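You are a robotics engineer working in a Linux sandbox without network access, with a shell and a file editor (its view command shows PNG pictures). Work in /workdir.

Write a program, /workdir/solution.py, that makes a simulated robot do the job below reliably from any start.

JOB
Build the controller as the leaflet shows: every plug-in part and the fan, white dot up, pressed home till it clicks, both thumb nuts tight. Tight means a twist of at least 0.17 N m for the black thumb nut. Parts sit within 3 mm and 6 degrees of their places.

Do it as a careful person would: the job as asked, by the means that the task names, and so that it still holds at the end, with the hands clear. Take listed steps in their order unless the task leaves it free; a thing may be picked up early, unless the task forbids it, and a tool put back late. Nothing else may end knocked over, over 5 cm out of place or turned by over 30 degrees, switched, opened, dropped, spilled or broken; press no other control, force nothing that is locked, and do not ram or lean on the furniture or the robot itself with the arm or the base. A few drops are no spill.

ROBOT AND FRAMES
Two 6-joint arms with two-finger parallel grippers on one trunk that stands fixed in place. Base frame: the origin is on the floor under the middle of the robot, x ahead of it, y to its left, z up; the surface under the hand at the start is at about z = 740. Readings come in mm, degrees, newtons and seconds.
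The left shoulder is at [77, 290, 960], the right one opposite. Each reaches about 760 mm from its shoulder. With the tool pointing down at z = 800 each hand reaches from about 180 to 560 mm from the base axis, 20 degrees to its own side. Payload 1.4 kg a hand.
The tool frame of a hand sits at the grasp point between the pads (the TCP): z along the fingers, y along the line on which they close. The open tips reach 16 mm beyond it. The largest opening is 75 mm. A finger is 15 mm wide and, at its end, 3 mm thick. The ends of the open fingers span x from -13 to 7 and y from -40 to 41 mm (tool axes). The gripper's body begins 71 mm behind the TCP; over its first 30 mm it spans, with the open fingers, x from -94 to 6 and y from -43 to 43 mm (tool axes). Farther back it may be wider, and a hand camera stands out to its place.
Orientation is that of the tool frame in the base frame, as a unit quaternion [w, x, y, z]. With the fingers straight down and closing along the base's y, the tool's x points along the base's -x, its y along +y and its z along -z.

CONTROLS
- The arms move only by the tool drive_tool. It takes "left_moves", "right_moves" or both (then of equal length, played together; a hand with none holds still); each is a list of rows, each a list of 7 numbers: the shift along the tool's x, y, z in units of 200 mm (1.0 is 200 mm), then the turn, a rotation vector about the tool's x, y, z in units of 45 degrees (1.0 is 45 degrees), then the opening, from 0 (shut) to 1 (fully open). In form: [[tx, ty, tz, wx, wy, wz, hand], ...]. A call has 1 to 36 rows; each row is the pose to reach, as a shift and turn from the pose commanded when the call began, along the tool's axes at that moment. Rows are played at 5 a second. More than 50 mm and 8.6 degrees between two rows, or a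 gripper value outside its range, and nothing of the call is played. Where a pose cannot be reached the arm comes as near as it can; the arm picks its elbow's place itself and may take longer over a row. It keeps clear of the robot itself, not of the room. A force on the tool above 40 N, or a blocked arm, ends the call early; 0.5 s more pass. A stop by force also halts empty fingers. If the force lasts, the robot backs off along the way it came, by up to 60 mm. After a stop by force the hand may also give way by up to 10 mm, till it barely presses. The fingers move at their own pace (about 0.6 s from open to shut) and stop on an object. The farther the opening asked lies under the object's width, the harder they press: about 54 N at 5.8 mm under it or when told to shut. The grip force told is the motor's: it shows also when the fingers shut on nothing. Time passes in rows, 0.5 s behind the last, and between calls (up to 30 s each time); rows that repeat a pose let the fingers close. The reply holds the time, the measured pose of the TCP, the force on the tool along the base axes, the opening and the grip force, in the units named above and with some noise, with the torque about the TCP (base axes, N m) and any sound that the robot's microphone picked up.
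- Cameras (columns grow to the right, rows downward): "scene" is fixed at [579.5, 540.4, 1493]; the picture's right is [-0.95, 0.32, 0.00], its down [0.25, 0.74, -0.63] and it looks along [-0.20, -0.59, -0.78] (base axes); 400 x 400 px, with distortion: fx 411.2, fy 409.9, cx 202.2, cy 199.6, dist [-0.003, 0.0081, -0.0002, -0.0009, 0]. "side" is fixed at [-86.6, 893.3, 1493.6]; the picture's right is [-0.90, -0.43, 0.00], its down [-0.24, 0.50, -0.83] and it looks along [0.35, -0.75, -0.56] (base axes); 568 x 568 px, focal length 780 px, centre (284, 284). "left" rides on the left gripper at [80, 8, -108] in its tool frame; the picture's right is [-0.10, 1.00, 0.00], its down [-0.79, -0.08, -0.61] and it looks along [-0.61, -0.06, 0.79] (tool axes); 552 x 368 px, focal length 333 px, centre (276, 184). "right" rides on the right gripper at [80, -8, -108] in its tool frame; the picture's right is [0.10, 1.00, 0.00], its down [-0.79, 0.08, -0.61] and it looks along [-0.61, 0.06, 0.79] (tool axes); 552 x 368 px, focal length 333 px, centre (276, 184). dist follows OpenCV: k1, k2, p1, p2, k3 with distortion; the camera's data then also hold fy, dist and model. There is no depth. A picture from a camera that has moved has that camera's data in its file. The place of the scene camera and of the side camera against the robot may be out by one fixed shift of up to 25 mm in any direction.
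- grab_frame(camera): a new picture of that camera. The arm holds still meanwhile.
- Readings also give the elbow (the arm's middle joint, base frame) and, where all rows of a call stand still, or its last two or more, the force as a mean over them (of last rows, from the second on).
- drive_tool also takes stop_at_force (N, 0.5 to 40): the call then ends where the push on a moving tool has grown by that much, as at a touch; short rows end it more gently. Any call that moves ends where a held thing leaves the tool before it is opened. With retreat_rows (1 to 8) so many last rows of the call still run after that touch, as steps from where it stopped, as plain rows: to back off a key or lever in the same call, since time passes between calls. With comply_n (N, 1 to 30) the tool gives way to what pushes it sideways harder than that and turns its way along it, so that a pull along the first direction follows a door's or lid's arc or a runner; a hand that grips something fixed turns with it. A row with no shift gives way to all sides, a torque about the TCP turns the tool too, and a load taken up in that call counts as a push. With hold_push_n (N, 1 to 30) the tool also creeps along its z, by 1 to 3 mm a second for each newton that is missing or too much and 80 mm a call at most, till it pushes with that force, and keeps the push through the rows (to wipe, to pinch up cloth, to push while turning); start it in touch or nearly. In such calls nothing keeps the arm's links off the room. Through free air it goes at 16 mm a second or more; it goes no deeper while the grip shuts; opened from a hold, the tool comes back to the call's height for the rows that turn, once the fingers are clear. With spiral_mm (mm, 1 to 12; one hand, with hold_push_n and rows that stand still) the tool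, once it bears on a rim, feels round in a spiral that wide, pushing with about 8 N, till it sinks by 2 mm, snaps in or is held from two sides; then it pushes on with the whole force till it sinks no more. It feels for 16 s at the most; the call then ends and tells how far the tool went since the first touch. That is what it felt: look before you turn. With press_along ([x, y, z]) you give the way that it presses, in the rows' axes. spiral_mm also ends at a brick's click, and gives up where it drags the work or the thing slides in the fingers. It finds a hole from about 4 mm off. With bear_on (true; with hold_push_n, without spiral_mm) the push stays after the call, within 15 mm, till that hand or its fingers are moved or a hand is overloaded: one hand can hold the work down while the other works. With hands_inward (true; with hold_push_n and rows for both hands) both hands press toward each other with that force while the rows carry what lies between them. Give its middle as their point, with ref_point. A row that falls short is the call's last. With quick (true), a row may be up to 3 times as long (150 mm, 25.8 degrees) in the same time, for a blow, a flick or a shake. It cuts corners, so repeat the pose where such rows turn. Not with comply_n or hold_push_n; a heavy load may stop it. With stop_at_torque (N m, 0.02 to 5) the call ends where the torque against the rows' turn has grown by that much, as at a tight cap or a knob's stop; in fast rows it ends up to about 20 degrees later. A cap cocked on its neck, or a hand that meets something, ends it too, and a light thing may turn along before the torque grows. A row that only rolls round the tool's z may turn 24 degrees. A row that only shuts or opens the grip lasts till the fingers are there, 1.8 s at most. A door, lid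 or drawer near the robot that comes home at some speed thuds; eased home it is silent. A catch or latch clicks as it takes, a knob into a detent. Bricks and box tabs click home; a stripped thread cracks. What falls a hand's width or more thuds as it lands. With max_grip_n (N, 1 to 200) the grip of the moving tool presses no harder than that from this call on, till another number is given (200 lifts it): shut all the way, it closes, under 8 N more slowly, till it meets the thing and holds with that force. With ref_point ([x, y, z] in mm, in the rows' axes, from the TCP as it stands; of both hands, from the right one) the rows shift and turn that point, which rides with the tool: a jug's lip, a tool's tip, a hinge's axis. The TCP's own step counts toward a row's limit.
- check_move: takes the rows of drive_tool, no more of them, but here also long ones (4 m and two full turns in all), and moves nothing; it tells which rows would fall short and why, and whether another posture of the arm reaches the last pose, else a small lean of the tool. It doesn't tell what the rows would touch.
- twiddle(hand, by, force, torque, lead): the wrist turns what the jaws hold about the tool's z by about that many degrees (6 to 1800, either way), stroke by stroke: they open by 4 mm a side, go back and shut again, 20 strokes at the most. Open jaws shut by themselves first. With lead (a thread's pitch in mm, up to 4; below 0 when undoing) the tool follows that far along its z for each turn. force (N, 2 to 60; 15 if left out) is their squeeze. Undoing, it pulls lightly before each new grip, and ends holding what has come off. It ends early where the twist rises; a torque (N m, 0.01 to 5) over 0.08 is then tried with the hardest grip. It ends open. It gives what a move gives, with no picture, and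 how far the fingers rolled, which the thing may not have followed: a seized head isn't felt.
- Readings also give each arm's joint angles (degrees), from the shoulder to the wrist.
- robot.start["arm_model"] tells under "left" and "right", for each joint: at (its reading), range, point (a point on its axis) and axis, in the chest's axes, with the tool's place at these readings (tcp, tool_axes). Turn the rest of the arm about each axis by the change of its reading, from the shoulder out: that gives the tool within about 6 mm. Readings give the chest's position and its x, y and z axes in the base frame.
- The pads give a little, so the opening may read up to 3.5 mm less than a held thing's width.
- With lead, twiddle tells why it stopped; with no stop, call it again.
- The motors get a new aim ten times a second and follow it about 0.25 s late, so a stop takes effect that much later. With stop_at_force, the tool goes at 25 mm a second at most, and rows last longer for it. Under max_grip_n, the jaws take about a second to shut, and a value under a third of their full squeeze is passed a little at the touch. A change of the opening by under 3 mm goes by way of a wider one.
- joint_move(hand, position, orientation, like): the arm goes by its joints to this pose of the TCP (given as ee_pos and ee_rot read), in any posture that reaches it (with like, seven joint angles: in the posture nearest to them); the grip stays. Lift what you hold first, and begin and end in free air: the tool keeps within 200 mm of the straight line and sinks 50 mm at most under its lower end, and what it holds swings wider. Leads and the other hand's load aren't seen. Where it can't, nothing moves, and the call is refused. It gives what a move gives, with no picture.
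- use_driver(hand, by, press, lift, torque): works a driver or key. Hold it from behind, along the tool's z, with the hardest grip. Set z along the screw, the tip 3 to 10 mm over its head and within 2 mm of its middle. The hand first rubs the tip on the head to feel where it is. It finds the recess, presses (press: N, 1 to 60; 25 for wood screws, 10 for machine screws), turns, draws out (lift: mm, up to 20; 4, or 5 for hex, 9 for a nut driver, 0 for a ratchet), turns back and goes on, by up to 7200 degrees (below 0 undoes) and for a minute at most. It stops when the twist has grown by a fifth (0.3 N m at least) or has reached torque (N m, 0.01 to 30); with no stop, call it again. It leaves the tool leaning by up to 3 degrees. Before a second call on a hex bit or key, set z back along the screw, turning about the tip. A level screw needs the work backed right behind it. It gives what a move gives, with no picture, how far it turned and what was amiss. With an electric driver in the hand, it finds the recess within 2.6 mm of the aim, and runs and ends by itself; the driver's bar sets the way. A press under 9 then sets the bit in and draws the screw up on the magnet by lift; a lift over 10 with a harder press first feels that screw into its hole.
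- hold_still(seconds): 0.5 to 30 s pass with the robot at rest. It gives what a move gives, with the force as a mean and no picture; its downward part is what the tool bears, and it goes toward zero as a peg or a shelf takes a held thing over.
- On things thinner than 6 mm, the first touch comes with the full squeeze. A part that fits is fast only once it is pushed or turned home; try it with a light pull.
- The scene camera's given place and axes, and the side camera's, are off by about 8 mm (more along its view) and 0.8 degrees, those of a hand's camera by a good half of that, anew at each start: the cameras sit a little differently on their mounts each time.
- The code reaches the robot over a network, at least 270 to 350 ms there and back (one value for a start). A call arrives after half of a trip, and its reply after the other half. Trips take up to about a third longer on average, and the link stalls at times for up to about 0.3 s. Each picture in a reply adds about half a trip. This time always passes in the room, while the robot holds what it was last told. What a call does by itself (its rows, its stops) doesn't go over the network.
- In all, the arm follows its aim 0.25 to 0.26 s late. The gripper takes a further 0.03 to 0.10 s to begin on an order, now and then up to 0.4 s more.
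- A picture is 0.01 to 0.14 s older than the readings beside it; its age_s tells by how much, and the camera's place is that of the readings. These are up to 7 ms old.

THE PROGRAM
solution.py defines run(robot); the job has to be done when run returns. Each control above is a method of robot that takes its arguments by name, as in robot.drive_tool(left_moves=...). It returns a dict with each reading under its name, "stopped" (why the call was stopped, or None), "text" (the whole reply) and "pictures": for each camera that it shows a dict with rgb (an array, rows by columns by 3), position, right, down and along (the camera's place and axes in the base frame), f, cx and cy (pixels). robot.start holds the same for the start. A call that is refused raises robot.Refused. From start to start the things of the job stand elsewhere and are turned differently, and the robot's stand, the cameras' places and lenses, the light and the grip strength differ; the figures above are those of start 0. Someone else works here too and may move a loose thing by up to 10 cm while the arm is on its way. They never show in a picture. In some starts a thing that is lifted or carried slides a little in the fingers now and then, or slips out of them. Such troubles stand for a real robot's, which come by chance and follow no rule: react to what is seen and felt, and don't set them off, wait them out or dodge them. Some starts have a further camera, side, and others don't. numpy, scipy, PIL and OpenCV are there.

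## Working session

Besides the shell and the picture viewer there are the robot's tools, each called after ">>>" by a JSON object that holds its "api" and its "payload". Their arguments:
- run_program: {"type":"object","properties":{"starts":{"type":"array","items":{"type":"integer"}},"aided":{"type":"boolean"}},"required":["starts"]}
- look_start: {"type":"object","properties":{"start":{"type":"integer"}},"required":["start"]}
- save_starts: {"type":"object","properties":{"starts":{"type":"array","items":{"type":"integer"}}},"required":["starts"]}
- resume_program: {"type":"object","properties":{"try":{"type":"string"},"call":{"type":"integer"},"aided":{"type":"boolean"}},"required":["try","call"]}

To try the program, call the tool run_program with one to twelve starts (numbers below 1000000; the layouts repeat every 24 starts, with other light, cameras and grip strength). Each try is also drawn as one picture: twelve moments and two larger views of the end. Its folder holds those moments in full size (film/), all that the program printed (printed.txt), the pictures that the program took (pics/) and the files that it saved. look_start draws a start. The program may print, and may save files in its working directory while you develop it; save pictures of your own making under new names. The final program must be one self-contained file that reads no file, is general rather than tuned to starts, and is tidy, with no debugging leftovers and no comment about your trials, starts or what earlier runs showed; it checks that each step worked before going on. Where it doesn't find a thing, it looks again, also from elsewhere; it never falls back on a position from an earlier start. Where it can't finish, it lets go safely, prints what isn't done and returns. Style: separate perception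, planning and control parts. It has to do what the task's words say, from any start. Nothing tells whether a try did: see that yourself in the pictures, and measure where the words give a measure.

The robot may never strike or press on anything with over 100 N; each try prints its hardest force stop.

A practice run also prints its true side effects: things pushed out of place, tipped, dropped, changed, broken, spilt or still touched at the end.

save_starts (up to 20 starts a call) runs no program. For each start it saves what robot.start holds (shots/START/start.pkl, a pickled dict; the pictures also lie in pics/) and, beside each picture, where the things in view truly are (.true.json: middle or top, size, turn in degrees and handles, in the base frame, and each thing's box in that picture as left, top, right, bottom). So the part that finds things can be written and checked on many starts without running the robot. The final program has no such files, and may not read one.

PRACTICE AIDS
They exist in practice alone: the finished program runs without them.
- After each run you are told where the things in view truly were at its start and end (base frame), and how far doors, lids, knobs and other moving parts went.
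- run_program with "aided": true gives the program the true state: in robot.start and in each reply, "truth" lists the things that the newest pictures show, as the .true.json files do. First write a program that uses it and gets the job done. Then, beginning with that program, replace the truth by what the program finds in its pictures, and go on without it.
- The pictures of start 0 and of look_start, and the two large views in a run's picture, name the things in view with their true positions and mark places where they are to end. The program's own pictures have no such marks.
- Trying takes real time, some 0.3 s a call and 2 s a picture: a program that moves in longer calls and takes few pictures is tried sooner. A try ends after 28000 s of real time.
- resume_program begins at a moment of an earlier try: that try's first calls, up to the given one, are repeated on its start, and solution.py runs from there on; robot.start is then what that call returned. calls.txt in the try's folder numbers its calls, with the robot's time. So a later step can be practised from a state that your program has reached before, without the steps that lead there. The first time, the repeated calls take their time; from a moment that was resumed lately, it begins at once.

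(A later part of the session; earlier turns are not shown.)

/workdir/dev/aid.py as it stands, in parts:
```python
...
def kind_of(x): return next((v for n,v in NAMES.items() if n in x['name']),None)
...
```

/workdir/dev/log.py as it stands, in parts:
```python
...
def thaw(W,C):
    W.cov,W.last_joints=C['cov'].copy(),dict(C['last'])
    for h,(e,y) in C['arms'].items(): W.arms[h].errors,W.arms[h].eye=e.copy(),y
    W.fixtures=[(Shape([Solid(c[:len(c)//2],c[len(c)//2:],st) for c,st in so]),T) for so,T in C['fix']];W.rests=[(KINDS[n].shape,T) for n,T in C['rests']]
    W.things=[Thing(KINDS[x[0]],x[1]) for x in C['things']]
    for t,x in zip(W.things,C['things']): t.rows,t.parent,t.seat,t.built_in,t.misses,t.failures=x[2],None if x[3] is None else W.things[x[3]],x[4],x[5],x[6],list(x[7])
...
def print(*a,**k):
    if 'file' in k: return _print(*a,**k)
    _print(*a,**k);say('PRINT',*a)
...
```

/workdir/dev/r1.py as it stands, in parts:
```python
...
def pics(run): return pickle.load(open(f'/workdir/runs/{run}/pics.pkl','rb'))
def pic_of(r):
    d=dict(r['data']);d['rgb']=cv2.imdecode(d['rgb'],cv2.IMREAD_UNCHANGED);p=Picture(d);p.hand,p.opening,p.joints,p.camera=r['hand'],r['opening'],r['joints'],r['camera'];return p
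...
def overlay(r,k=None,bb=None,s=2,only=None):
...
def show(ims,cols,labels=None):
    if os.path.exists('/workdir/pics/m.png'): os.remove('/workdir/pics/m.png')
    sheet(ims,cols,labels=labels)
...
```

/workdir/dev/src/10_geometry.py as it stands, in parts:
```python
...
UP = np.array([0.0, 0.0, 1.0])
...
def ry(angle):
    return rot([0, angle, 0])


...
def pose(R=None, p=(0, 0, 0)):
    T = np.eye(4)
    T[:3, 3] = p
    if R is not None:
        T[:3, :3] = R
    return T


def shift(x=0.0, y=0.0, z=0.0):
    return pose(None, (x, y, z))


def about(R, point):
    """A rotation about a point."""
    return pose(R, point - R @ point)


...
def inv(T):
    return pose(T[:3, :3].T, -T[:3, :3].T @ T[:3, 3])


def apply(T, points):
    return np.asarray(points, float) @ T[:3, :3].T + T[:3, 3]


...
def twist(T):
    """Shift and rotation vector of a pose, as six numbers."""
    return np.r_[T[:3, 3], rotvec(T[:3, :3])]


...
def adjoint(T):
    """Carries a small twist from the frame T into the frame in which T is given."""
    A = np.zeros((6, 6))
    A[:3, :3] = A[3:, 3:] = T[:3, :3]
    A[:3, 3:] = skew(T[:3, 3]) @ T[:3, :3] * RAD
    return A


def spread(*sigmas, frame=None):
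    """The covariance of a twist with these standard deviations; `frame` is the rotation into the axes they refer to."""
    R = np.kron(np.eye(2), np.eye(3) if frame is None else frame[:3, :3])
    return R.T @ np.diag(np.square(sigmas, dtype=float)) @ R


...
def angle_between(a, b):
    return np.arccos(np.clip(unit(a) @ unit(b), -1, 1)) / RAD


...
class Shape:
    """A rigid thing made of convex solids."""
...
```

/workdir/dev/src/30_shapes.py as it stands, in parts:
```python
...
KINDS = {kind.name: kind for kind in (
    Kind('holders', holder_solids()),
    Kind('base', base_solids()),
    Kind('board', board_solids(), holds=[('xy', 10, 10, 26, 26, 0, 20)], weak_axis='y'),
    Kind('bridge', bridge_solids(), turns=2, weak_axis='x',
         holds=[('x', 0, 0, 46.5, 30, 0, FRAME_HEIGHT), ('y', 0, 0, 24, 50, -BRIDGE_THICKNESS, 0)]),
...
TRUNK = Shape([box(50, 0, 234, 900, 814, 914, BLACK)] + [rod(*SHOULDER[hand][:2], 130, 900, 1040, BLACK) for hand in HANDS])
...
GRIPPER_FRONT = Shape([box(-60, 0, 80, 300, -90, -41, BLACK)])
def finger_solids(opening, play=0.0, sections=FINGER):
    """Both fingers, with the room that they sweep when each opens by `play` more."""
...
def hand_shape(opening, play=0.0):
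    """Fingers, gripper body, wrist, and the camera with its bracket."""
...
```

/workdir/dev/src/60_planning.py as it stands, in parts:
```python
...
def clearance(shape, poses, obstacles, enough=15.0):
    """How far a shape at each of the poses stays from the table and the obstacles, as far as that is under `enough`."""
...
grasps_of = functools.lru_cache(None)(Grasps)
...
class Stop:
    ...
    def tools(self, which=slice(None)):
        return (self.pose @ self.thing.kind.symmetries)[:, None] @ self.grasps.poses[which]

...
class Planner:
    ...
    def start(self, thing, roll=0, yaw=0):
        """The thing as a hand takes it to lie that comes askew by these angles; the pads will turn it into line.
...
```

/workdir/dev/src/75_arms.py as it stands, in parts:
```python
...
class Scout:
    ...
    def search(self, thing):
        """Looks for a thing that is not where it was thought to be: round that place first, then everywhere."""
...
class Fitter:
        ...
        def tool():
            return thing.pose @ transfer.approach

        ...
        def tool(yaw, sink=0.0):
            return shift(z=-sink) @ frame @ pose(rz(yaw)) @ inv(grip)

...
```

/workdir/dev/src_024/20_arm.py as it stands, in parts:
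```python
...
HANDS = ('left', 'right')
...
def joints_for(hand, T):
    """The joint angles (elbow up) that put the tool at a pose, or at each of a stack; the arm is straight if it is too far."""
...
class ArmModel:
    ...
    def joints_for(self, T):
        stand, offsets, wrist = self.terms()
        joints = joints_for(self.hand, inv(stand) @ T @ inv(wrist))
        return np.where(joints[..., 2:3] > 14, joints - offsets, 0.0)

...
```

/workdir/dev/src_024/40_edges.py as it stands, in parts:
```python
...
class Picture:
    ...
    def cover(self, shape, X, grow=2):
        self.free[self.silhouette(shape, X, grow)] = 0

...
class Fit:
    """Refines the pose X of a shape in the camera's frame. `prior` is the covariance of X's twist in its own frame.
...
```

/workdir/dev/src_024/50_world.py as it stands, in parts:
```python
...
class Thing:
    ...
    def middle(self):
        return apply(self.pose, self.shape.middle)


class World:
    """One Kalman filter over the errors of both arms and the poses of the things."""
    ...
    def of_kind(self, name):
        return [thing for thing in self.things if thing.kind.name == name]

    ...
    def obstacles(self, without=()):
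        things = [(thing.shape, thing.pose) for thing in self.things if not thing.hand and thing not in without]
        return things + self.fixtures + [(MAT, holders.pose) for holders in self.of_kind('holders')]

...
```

```bash
cd /workdir/dev; cat > u9.py <<'E'
from r1 import *
import multiprocessing as mp
def job(run):
    P=pics(os.path.basename(run));out=[]
    sup={int(m[1]):int(m[2]) for l in open(run+'/log.txt') for m in [re.search(r'look#(\d+) c\d+ . \*\w\w\w(\d+)',l)] if m}
    for k,r in enumerate(P):
        load=[(n,T) for n,T,h,b in r['things'] if h]
        if not load or KINDS[load[0][0]].large or k not in sup: continue
        n,T=load[0];kind=KINDS[n];m=apply(T,kind.shape.middle);c=[x for x in r['truth'] if kind_of(x)==n]
        if not c: continue
        x=min(c,key=lambda x:np.linalg.norm(np.array(x['centre'])-m))
        if np.linalg.norm(x['centre']-m)>30 or sup[k]>=70: continue
        p=pic_of(r);tc=inv(r['eye']);tool=r['camera']@tc;grip=inv(tool)@T;fingers=Shape(finger_solids(p.opening))
        p.cover(GRIPPER_FRONT,tc);tt=adjoint(inv(grip)@shift(z=10));fall=np.r_[tool[2,:3]*[4,0,4],0,0,0]
        res=[]
        for swing,slip in [(0,spread(.6,.3,.6,.3,.4,.5))]+[(s,spread(3,0.5,2.5,1,3,2)+np.outer(fall,fall)) for s in (0,-8,8,-16,16)]:
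            G=about(ry(swing),np.array([0,0,10.]))@grip
            f=Fit(p,kind.shape,tc@G,tt@slip@tt.T,[(fingers,tc)]);Q=r['camera']@f.pose
            res.append((f.support,f.surprise,f.seen,angle_between(Q[:3,2],UP),*(apply(Q,kind.shape.middle)-m),swing))
        out.append((run[-11:],k,n,sup[k],angle_between(T[:3,2],UP),x['tilt'],np.array(res)))
    return out
if __name__=='__main__':
    with mp.Pool(2) as p: R=sum(p.map(job,sorted(glob.glob('/workdir/runs/02[246]_start*'))),[])
    pickle.dump(R,open('/tmp/u9.pkl','wb'));print(len(R))
E
OMP_NUM_THREADS=1 timeout 550 python3 u9.py; cat > u10.py <<'E'
import pickle,numpy as np
R=pickle.load(open('/tmp/u9.pkl','rb'))
for run,k,n,s,t,tt,res in R:
    sc=res[:,0]-.006*res[:,1]-np.r_[0,.1,.12,.12,.14,.14];b=sc.argmax()
    if b or abs(t-tt)>4 and tt<45: print(run[-2:],k,n[:4],s,'bel %.0f true %d'%(t,tt),'| best',b,'sup %.2f/%.2f sur %.0f seen %.0f/%.0f tilt %.0f'%(res[b,0],res[0,0],res[b,1],res[b,2],res[0,2],res[b,3]),res[b,4:7].round(1))
E
python3 u10.py | head -100
```

```text
912
48 40 driv 50 bel 0 true 0 | best 2 sup 0.72/0.50 sur 0 seen 160/246 tilt 9 [-0.  -2.  -1.3]
49 72 fuse 41 bel 0 true 7 | best 2 sup 0.39/0.11 sur 9 seen 48/76 tilt 9 [ 0.   5.2 12.3]
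49 73 fuse 43 bel 1 true 7 | best 0 sup 0.43/0.43 sur 1 seen 76/76 tilt 1 [ 0.  -0.3 -0.4]
49 105 spac 52 bel 0 true 1 | best 3 sup 0.64/0.51 sur 2 seen 152/154 tilt 5 [ 0.3 -1.   0.3]
50 69 driv 61 bel 11 true 0 | best 0 sup 0.61/0.61 sur 0 seen 154/154 tilt 11 [-0. -0.  0.]
50 75 driv 45 bel 1 true 1 | best 1 sup 0.45/0.18 sur 2 seen 362/334 tilt 1 [-0.2 -0.7 -5. ]
50 76 driv 48 bel 0 true 0 | best 1 sup 0.48/0.17 sur 1 seen 356/334 tilt 0 [-0.2 -0.4 -5.1]
50 81 fuse 63 bel 1 true 1 | best 4 sup 0.80/0.64 sur 0 seen 40/64 tilt 16 [-0.   1.3 -1.1]
50 82 fuse 51 bel 0 true 1 | best 4 sup 0.67/0.51 sur 0 seen 40/66 tilt 16 [-0.   1.3 -1.2]
50 88 rela 63 bel 0 true 12 | best 0 sup 0.63/0.63 sur 0 seen 186/186 tilt 0 [ 0. -0. -0.]
52 39 proc 60 bel 0 true 5 | best 0 sup 0.62/0.62 sur 0 seen 288/288 tilt 0 [ 0.  -0.1 -0.1]
52 40 proc 61 bel 0 true 5 | best 0 sup 0.61/0.61 sur 0 seen 288/288 tilt 0 [ 0.  -0.1 -0. ]
52 51 driv 65 bel 1 true 6 | best 0 sup 0.63/0.63 sur 0 seen 212/212 tilt 1 [ 0.  -0.  -0.1]
52 55 driv 48 bel 2 true 3 | best 2 sup 0.63/0.47 sur 0 seen 204/196 tilt 6 [ 0.  -1.2 -0.4]
52 75 driv 57 bel 0 true 1 | best 2 sup 0.75/0.57 sur 0 seen 200/292 tilt 9 [-0.2 -1.6 -1. ]
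52 81 fuse 35 bel 0 true 0 | best 1 sup 0.29/0.12 sur 1 seen 80/76 tilt 1 [-0.4 -2.1 -1.9]
52 82 fuse 24 bel 0 true 1 | best 3 sup 0.18/0.05 sur 0 seen 68/74 tilt 9 [ 0.1 -0.1  1.1]
52 83 fuse 23 bel 0 true 0 | best 4 sup 0.30/0.01 sur 0 seen 56/74 tilt 16 [0.  2.4 1.2]
52 84 fuse 22 bel 0 true 0 | best 1 sup 0.14/0.00 sur 4 seen 90/74 tilt 1 [-0.5 -4.2 -2.8]
52 115 term 48 bel 1 true 27 | best 0 sup 0.48/0.48 sur 0 seen 148/148 tilt 1 [0.1 0.2 0.1]
52 116 term 45 bel 0 true 28 | best 0 sup 0.46/0.46 sur 0 seen 150/150 tilt 0 [0.1 0.1 0.1]
52 118 term 64 bel 2 true 32 | best 0 sup 0.65/0.65 sur 0 seen 152/152 tilt 2 [-0.  0.  0.]
52 119 term 31 bel 6 true 39 | best 0 sup 0.32/0.32 sur 0 seen 152/152 tilt 6 [-0.1 -0.1 -0.3]
52 120 term 31 bel 1 true 32 | best 0 sup 0.30/0.30 sur 0 seen 152/152 tilt 1 [ 0.  -0.1 -0.2]
52 141 term 46 bel 1 true 2 | best 2 sup 0.70/0.44 sur 1 seen 108/124 tilt 8 [ 0.7 -0.3  1.2]
52 147 spac 16 bel 0 true 1 | best 4 sup 0.29/0.13 sur 1 seen 156/210 tilt 15 [ 2.7 -2.3  3.9]
52 194 fan 50 bel 4 true 14 | best 2 sup 0.67/0.38 sur 6 seen 230/232 tilt 9 [-3.5  0.7  3.8]
52 212 fan 61 bel 0 true 0 | best 5 sup 0.85/0.61 sur 3 seen 242/164 tilt 19 [ 0.2 -0.5 -4.9]
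52 239 fan 43 bel 1 true 177 | best 4 sup 0.78/0.40 sur 1 seen 138/232 tilt 16 [-1.4 -0.3  4.8]
52 240 fan 42 bel 1 true 176 | best 4 sup 0.79/0.40 sur 1 seen 138/232 tilt 16 [-1.2 -0.2  4.8]
52 241 fan 42 bel 1 true 176 | best 4 sup 0.78/0.39 sur 1 seen 138/232 tilt 16 [-1.5 -0.3  4.7]
53 33 driv 25 bel 0 true 0 | best 2 sup 0.47/0.21 sur 0 seen 164/162 tilt 8 [-0.   1.9  0.8]
53 34 driv 45 bel 0 true 1 | best 4 sup 0.50/0.21 sur 0 seen 142/162 tilt 16 [-0.   2.3  0.7]
53 47 fuse 69 bel 1 true 9 | best 0 sup 0.70/0.70 sur 0 seen 84/84 tilt 1 [ 0.1 -0.   0. ]
53 48 fuse 63 bel 0 true 8 | best 0 sup 0.67/0.67 sur 0 seen 88/88 tilt 0 [ 0.1 -0.  -0. ]
53 50 fuse 64 bel 1 true 7 | best 0 sup 0.63/0.63 sur 0 seen 74/74 tilt 1 [-0.  0. -0.]
53 51 fuse 67 bel 1 true 7 | best 0 sup 0.66/0.66 sur 0 seen 76/76 tilt 1 [-0. -0. -0.]
53 57 fuse 25 bel 0 true 0 | best 1 sup 0.32/0.06 sur 4 seen 32/72 tilt 1 [0.1 2.  9.6]
53 63 rela 69 bel 8 true 1 | best 0 sup 0.69/0.69 sur 0 seen 124/124 tilt 8 [ 0. -0.  0.]
54 46 driv 28 bel 0 true 1 | best 4 sup 0.46/0.26 sur 1 seen 194/190 tilt 15 [-0.2  1.1  0.1]
54 75 spac 28 bel 0 true 1 | best 4 sup 0.42/0.27 sur 1 seen 160/226 tilt 18 [5.6 1.8 2.2]
55 68 fuse 60 bel 9 true 2 | best 0 sup 0.60/0.60 sur 0 seen 128/128 tilt 9 [ 0. -0. -0.]
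55 69 fuse 47 bel 3 true 4 | best 5 sup 0.63/0.47 sur 0 seen 122/130 tilt 13 [-0.6  0.2 -0. ]
55 82 rela 39 bel 0 true 1 | best 1 sup 0.43/0.34 sur 0 seen 112/156 tilt 1 [-0.1 -0.3  1.3]
55 83 rela 24 bel 2 true 3 | best 1 sup 0.24/0.01 sur 3 seen 178/156 tilt 2 [-0.9  0.1 -8.2]
55 84 rela 21 bel 1 true 2 | best 1 sup 0.22/0.01 sur 4 seen 180/154 tilt 1 [-1.   0.3 -9.4]
55 85 rela 21 bel 1 true 2 | best 1 sup 0.21/0.01 sur 3 seen 178/156 tilt 1 [-1.   0.2 -8.8]
55 90 rela 45 bel 0 true 0 | best 1 sup 0.44/0.24 sur 1 seen 112/158 tilt 0 [ 0.6 -0.1  4.6]
55 91 rela 46 bel 0 true 1 | best 2 sup 0.54/0.41 sur 0 seen 156/158 tilt 8 [ 0.6 -0.2  2.4]
55 97 term 62 bel 5 true 0 | best 0 sup 0.57/0.57 sur 0 seen 134/134 tilt 5 [0. 0. 0.]
55 103 term 68 bel 6 true 0 | best 0 sup 0.69/0.69 sur 0 seen 134/134 tilt 6 [ 0. -0. -0.]
55 119 spac 57 bel 4 true 0 | best 0 sup 0.50/0.50 sur 0 seen 150/150 tilt 4 [ 0.1  0.1 -0.2]
55 124 spac 49 bel 0 true 5 | best 0 sup 0.48/0.48 sur 0 seen 152/152 tilt 0 [ 0.   0.  -0.2]
55 125 spac 51 bel 0 true 5 | best 0 sup 0.51/0.51 sur 0 seen 150/150 tilt 0 [ 0.   0.  -0.1]
56 60 fuse 28 bel 1 true 6 | best 0 sup 0.27/0.27 sur 1 seen 144/144 tilt 1 [-0.   0.1 -0.5]
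56 75 term 59 bel 0 true 20 | best 0 sup 0.59/0.59 sur 0 seen 128/128 tilt 0 [ 0. -0. -0.]
57 49 fuse 65 bel 1 true 1 | best 4 sup 0.87/0.65 sur 0 seen 50/70 tilt 16 [ 0.  -1.  -1.1]
57 50 fuse 63 bel 1 true 1 | best 4 sup 0.87/0.64 sur 0 seen 50/70 tilt 16 [ 0.  -1.2 -1.4]
57 106 term 66 bel 0 true 1 | best 2 sup 0.80/0.67 sur 0 seen 70/110 tilt 7 [0.2 0.  0.2]
58 43 fuse 7 bel 0 true 1 | best 2 sup 0.17/0.03 sur 1 seen 80/88 tilt 8 [-0.5 -0.7  2.2]
58 45 fuse 16 bel 1 true 0 | best 1 sup 0.20/0.02 sur 1 seen 86/88 tilt 1 [-0.5 -1.4  1.7]
58 46 fuse 22 bel 0 true 0 | best 2 sup 0.29/0.07 sur 1 seen 84/90 tilt 8 [-0.5 -0.7  2.3]
58 66 term 58 bel 0 true 9 | best 0 sup 0.58/0.58 sur 0 seen 152/152 tilt 0 [-0.  0. -0.]
58 77 term 44 bel 2 true 3 | best 3 sup 0.44/0.28 sur 0 seen 122/120 tilt 9 [-2.1 -0.2  0.1]
58 78 term 47 bel 2 true 2 | best 3 sup 0.46/0.27 sur 0 seen 120/118 tilt 8 [-1.7 -0.2  0.2]
58 79 term 49 bel 2 true 2 | best 3 sup 0.46/0.26 sur 1 seen 122/118 tilt 8 [-1.9 -0.3  0.3]
58 98 term 30 bel 1 true 4 | best 1 sup 0.32/0.06 sur 0 seen 114/100 tilt 1 [-0.2  0.  -2.7]
58 99 term 57 bel 9 true 4 | best 0 sup 0.59/0.59 sur 0 seen 114/114 tilt 9 [ 0. -0. -0.]
58 125 spac 43 bel 6 true 0 | best 5 sup 0.60/0.40 sur 1 seen 158/162 tilt 21 [-0.6  1.1  4. ]
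58 126 spac 41 bel 0 true 6 | best 0 sup 0.39/0.39 sur 0 seen 154/154 tilt 1 [ 0.  -0.  -0.3]
58 127 spac 41 bel 0 true 6 | best 0 sup 0.41/0.41 sur 0 seen 154/154 tilt 0 [ 0.  -0.  -0.3]
58 128 spac 43 bel 0 true 5 | best 0 sup 0.43/0.43 sur 0 seen 152/152 tilt 0 [ 0.1 -0.  -0.3]
58 129 spac 45 bel 0 true 5 | best 0 sup 0.44/0.44 sur 0 seen 150/150 tilt 0 [ 0.  -0.  -0.3]
58 130 spac 45 bel 0 true 5 | best 0 sup 0.43/0.43 sur 0 seen 150/150 tilt 0 [ 0.1 -0.  -0.3]
58 131 spac 41 bel 0 true 5 | best 0 sup 0.38/0.38 sur 0 seen 150/150 tilt 0 [ 0.1  0.  -0.3]
58 132 spac 43 bel 0 true 5 | best 0 sup 0.42/0.42 sur 0 seen 150/150 tilt 0 [ 0.1 -0.  -0.3]
58 133 spac 43 bel 1 true 5 | best 0 sup 0.42/0.42 sur 0 seen 150/150 tilt 1 [ 0.1 -0.  -0.3]
58 134 spac 45 bel 0 true 5 | best 0 sup 0.42/0.42 sur 0 seen 150/150 tilt 0 [ 0.  -0.  -0.3]
58 135 spac 44 bel 0 true 5 | best 0 sup 0.42/0.42 sur 0 seen 152/152 tilt 0 [ 0.  -0.  -0.3]
58 136 spac 46 bel 0 true 5 | best 0 sup 0.45/0.45 sur 0 seen 158/158 tilt 0 [-0.  -0.1 -0.2]
59 94 term 68 bel 22 true 16 | best 0 sup 0.68/0.68 sur 0 seen 150/150 tilt 22 [-0.  0. -0.]
60 57 fuse 55 bel 1 true 1 | best 2 sup 0.77/0.56 sur 0 seen 172/180 tilt 7 [ 1.6 -0.2 -0.6]
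60 69 term 50 bel 1 true 1 | best 1 sup 0.59/0.47 sur 0 seen 120/154 tilt 1 [-0.3 -0.5 -1.3]
60 71 term 61 bel 1 true 1 | best 3 sup 0.76/0.63 sur 0 seen 122/120 tilt 8 [0.2 1.  0.7]
61 28 driv 65 bel 0 true 0 | best 2 sup 0.85/0.66 sur 0 seen 178/152 tilt 7 [-0.  -0.4 -0.8]
61 33 driv 64 bel 0 true 0 | best 2 sup 0.78/0.62 sur 1 seen 198/174 tilt 6 [-0.  -0.2 -0.8]
61 40 driv 58 bel 1 true 0 | best 4 sup 0.75/0.59 sur 0 seen 182/256 tilt 14 [-0.1 -1.9 -0.9]
61 45 fuse 46 bel 0 true 1 | best 3 sup 0.64/0.47 sur 0 seen 70/70 tilt 8 [0.  1.2 0.2]
61 61 term 55 bel 1 true 0 | best 3 sup 0.70/0.54 sur 0 seen 162/162 tilt 9 [ 0.1  0.7 -0.1]
61 62 term 53 bel 0 true 0 | best 3 sup 0.73/0.50 sur 0 seen 178/150 tilt 9 [ 0.   0.5 -0.3]
62 30 driv 54 bel 1 true 0 | best 2 sup 0.71/0.54 sur 0 seen 202/166 tilt 6 [-0.  -0.2 -0.2]
62 31 driv 58 bel 1 true 1 | best 2 sup 0.79/0.58 sur 0 seen 186/166 tilt 7 [ 0.  -0.6 -0.5]
62 32 driv 46 bel 0 true 1 | best 2 sup 0.63/0.47 sur 0 seen 186/166 tilt 7 [ 0.1 -0.3 -0.3]
62 42 driv 57 bel 0 true 0 | best 2 sup 0.71/0.56 sur 0 seen 182/274 tilt 8 [-0.  -0.5 -0.2]
62 48 fuse 50 bel 0 true 1 | best 2 sup 0.69/0.51 sur 0 seen 130/130 tilt 8 [ 1.2  0.2 -0.7]
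62 97 nut 38 bel 0 true 0 | best 1 sup 0.38/0.32 sur 1 seen 164/172 tilt 0 [-0.9  0.7  4.1]
62 104 nut 17 bel 28 true 3 | best 3 sup 0.35/0.24 sur 1 seen 160/164 tilt 19 [-0.5 -1.  -1.7]
62 105 nut 25 bel 27 true 3 | best 0 sup 0.26/0.26 sur 0 seen 158/158 tilt 27 [-0.   0.2  0.4]
63 43 driv 56 bel 0 true 0 | best 4 sup 0.76/0.57 sur 1 seen 84/144 tilt 15 [ 2.6  0.4 -1.4]
63 49 driv 66 bel 1 true 0 | best 2 sup 0.82/0.65 sur 0 seen 214/270 tilt 7 [ 0.  -0.   0.4]Exception ignored on flushing sys.stdout:
BrokenPipeError: [Errno 32] Broken pipe
```

```bash
cd /workdir/dev; cat u2.py; cat q2.py; cat > u6.py <<'E'
from r1 import *
P=pics('026_start80')
show([overlay(P[k],s=1.3) for k in (46,47,49,51)],2)
for k in (47,49): print([x for x in P[k]['truth'] if 'driver' in x['name']][-1:],P[k]['joints'])
E
timeout 100 python3 u6.py; sed -n '229,244p' ../runs/026_start80/calls.txt
```

```text
from q2 import *
def dbg(name,kind,near):
    C=pickle.load(open('/workdir/runs/'+name,'rb'));W=World();thaw(W,C);W.fixtures[0]=(TRUNK,np.eye(4));PL=Planner(W)
    th=min(W.of_kind(kind),key=lambda t:np.linalg.norm(t.middle[:2]-near));th.failures=[]
    step=[s for s in LEAFLET if s.kind.name==kind][-1]
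    for k in range(5):
        t=time.time();tr=PL.transfer(th,step);t=time.time()-t
        if not tr: print(name,'NO WAY');break
        T=th.pose@tr.approach
        print(name,th.middle.round(),'tilt %.0f'%angle_between(th.pose[:3,2],UP),tr.hand,tr.width,'askew %.0f'%np.linalg.norm(rotvec((tr.approach@inv(tr.take@tr.grasp))[:3,:3])),'lean %.0f'%angle_between(T[:3,2],-UP),W.arms[tr.hand].joints_for(T).round(),tr.grasp[:3,3].round(),'%.0fs'%t)
        th.pose=tr.target@tr.leave
        if tr.final: break
if __name__=='__main__':
    for n in (69,95,118): dbg(f'022_start50/state{n}.pkl','processor',(638,101))
    for n in (167,172,202): dbg(f'022_start56/state{n}.pkl','driver',(715,34))
# plans the whole job offline in stored worlds
from lib import *
exec(open('/workdir/dev/log.py').read().split('def _freeze')[1].join(['def _freeze','']).split('def _attempt')[0])
def plan(name,verbose=False):
    C=pickle.load(open(name,'rb'));W=World();thaw(W,C);W.fixtures[0]=(TRUNK,np.eye(4));PL=Planner(W);t0=time.time()
    for step in LEAFLET[-C['left']:]:
        loose=[t for t in W.of_kind(step.kind.name) if not t.built_in]
        if not loose: print('  missing',step.kind.name);continue
        th=loose[0]
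        for k in range(5):
            t=time.time();tr=PL.transfer(th,step);t=time.time()-t
            if tr is None: print('  NO WAY',th.kind.name,th.middle.round(),'tilt %.0f'%angle_between(th.pose[:3,2],UP));break
            T=th.pose@tr.approach;E=tr.target@tr.leave@tr.grasp;q=W.arms[tr.hand].joints_for(np.array([T,E]))
            room=[clearance(hand_shape(tr.width,FINGER_PLAY),X[None],W.obstacles([th]),8)[0] for X in(T,E)]
            if verbose or not tr.final or k or strain(q).max()>1.2 or min(room)<0:
                print(f'  {th.kind.name} {th.middle.round()} tilt{angle_between(th.pose[:3,2],UP):.0f} {tr.hand} w{tr.width} lean{angle_between(T[:3,2],-UP):.0f}/{angle_between(E[:3,2],-UP):.0f} strain{strain(q).round(1)} room{np.round(room,1)}',
                  'final' if tr.final else f'-> {tr.target[:3,3].round()} tilt{angle_between(tr.target[:3,2],UP):.0f}',f'{t:.0f}s')
            th.pose=tr.target@tr.leave
            if tr.final: break
        th.pose=step.goal(W);W.build_in(th,W.one(step.parent),step.seat)
    print(name,f'{time.time()-t0:.0f}s',flush=True)
if __name__=='__main__':
    for s in sys.argv[1:] or DATA: plan(f'/workdir/dev/w{s}.pkl' if str(s).isdigit() else s)
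[{'name': 'purple driver module', 'centre': [422.0, -7.0, 778.0], 'size': [16.0, 22.0, 20.0], 'yaw': 91.0, 'tilt': 0, 'foot_top_z': [768.0, 787.0]}] [17.38 72.88 47.07  9.77 90.49 38.93]
[{'name': 'purple driver module', 'centre': [422.0, -7.0, 778.0], 'size': [16.0, 22.0, 20.0], 'yaw': 91.0, 'tilt': 0, 'foot_top_z': [768.0, 787.0]}] [ 17.53  74.65  37.69  21.77  74.86 -12.4 ]
229 425.0 s grab_frame
230 426.9 s drive_tool
231 427.2 s grab_frame
232 440.7 s drive_tool
233 441.0 s grab_frame
234 442.4 s drive_tool
235 443.4 s drive_tool
236 444.5 s drive_tool
237 445.6 s drive_tool
238 446.8 s drive_tool
239 447.8 s drive_tool
240 448.9 s drive_tool
241 450.1 s drive_tool
242 451.4 s drive_tool
243 452.7 s drive_tool
244 454.8 s drive_tool
```

View /workdir/pics/m.png

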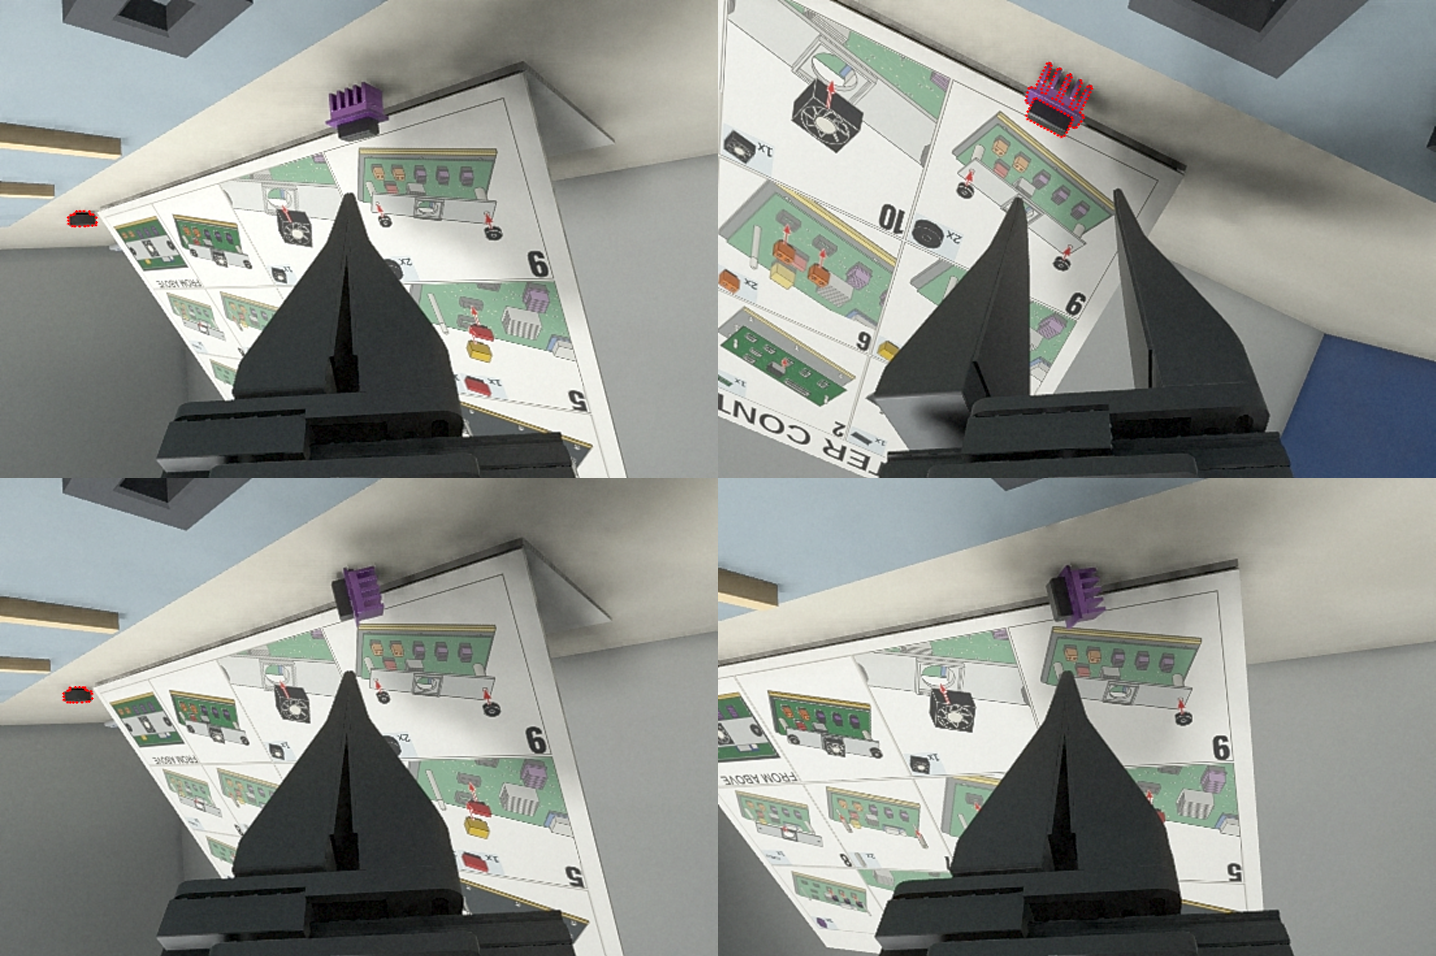

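```bash
cd /workdir/dev; ls ../runs/026_start80/state2[24]*; cat > u11.py <<'E'
from q2 import *
def enum(name,kind,near,setpose=None):
    C=pickle.load(open('/workdir/runs/'+name,'rb'));W=World();thaw(W,C);W.fixtures[0]=(TRUNK,np.eye(4));PL=Planner(W)
    th=min(W.of_kind(kind),key=lambda t:np.linalg.norm(t.middle[:2]-near));th.failures=[]
    print(name,th.middle.round(),th.pose[:3,:3].round(2).tolist(),'card',[twist(T).round() for s,T in W.fixtures if s is not TRUNK][0])
    G=grasps_of(th.kind)
    for roll,yaw in itertools.product((0,16,-16,30,-30),(0,16,-16,30,-30,45,-45)):
        st=PL.start(th,roll,yaw);c=st.costs+G.flaws;n=np.isfinite(c).sum()
        if n:
            k,s,g=np.unravel_index(c.argmin(),c.shape);T=st.tools()[s,g];fl=np.where(np.isfinite(c).any((0,1)),G.flaws,9)
            room=[clearance(hand_shape(G.widths[g],st.play),T[None],o,8)[0] for o in ([],W.fixtures,W.obstacles([th]))]
            print(' ',roll,yaw,n,HANDS[k],'cost %.1f flaw %.2f best flaw %.2f w%.1f lean %.0f'%(c.min(),G.flaws[g],fl.min(),G.widths[g],angle_between(T[:3,2],-UP)),W.arms[HANDS[k]].joints_for(T).round(),G.poses[g][:3,3].round(),np.round(room,1))
if __name__=='__main__':
    enum('026_start80/state226.pkl','driver',(715,34));enum('026_start80/state248.pkl','driver',(715,34))
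E
timeout 300 python3 u11.py; grep -o '"range": \[[^]]*\]' -r ../start0/*.json 2>/dev/null | head; python3 - <<'E'
import pickle,glob
f=glob.glob('/workdir/shots/*/start.pkl')[0];d=pickle.load(open(f,'rb'));m=d['arm_model']['left'];print([j['range'] for j in (m['joints'] if isinstance(m,dict) and 'joints' in m else m)])
E
```

```text
../runs/026_start80/state226.pkl
../runs/026_start80/state243.pkl
../runs/026_start80/state248.pkl
026_start80/state226.pkl [716.  33. 749.] [[-0.98, 0.18, -0.02], [0.18, 0.98, -0.0], [0.02, -0.01, -1.0]] card [ 736. -115.  740.    0.    0.   -4.]
  -16 16 1 left cost 4.8 flaw 2.23 best flaw 2.23 w16.0 lean 53 [ 23.  84.  29.  17. 104.  32.] [11.  0. -9.] [7.8 7.8 3.1]
  -30 16 1 left cost 4.0 flaw 2.22 best flaw 2.22 w16.0 lean 54 [19. 79. 41.  7. 91. 39.] [ 10.   0. -10.] [3.2 3.2 3.2]
  -30 30 2 left cost 4.1 flaw 2.23 best flaw 2.22 w16.0 lean 55 [ 23.  79.  43.   8. 108.  51.] [11.  0. -9.] [2.7 2.7 2.7]
026_start80/state248.pkl [723.  26. 750.] [[-0.78, 0.15, 0.61], [0.63, 0.09, 0.77], [0.06, 0.98, -0.16]] card [ 736. -115.  740.    0.    0.   -4.]
  -30 -45 2 left cost 6.8 flaw 2.50 best flaw 2.50 w8.0 lean 51 [21. 86. 27. 19. 97. 40.] [  0.   9. -12.] [0.7 0.7 0.7]Traceback (most recent call last):
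  File "<stdin>", line 2, in <module>
TypeError: string indices must be integers, not 'str'
```

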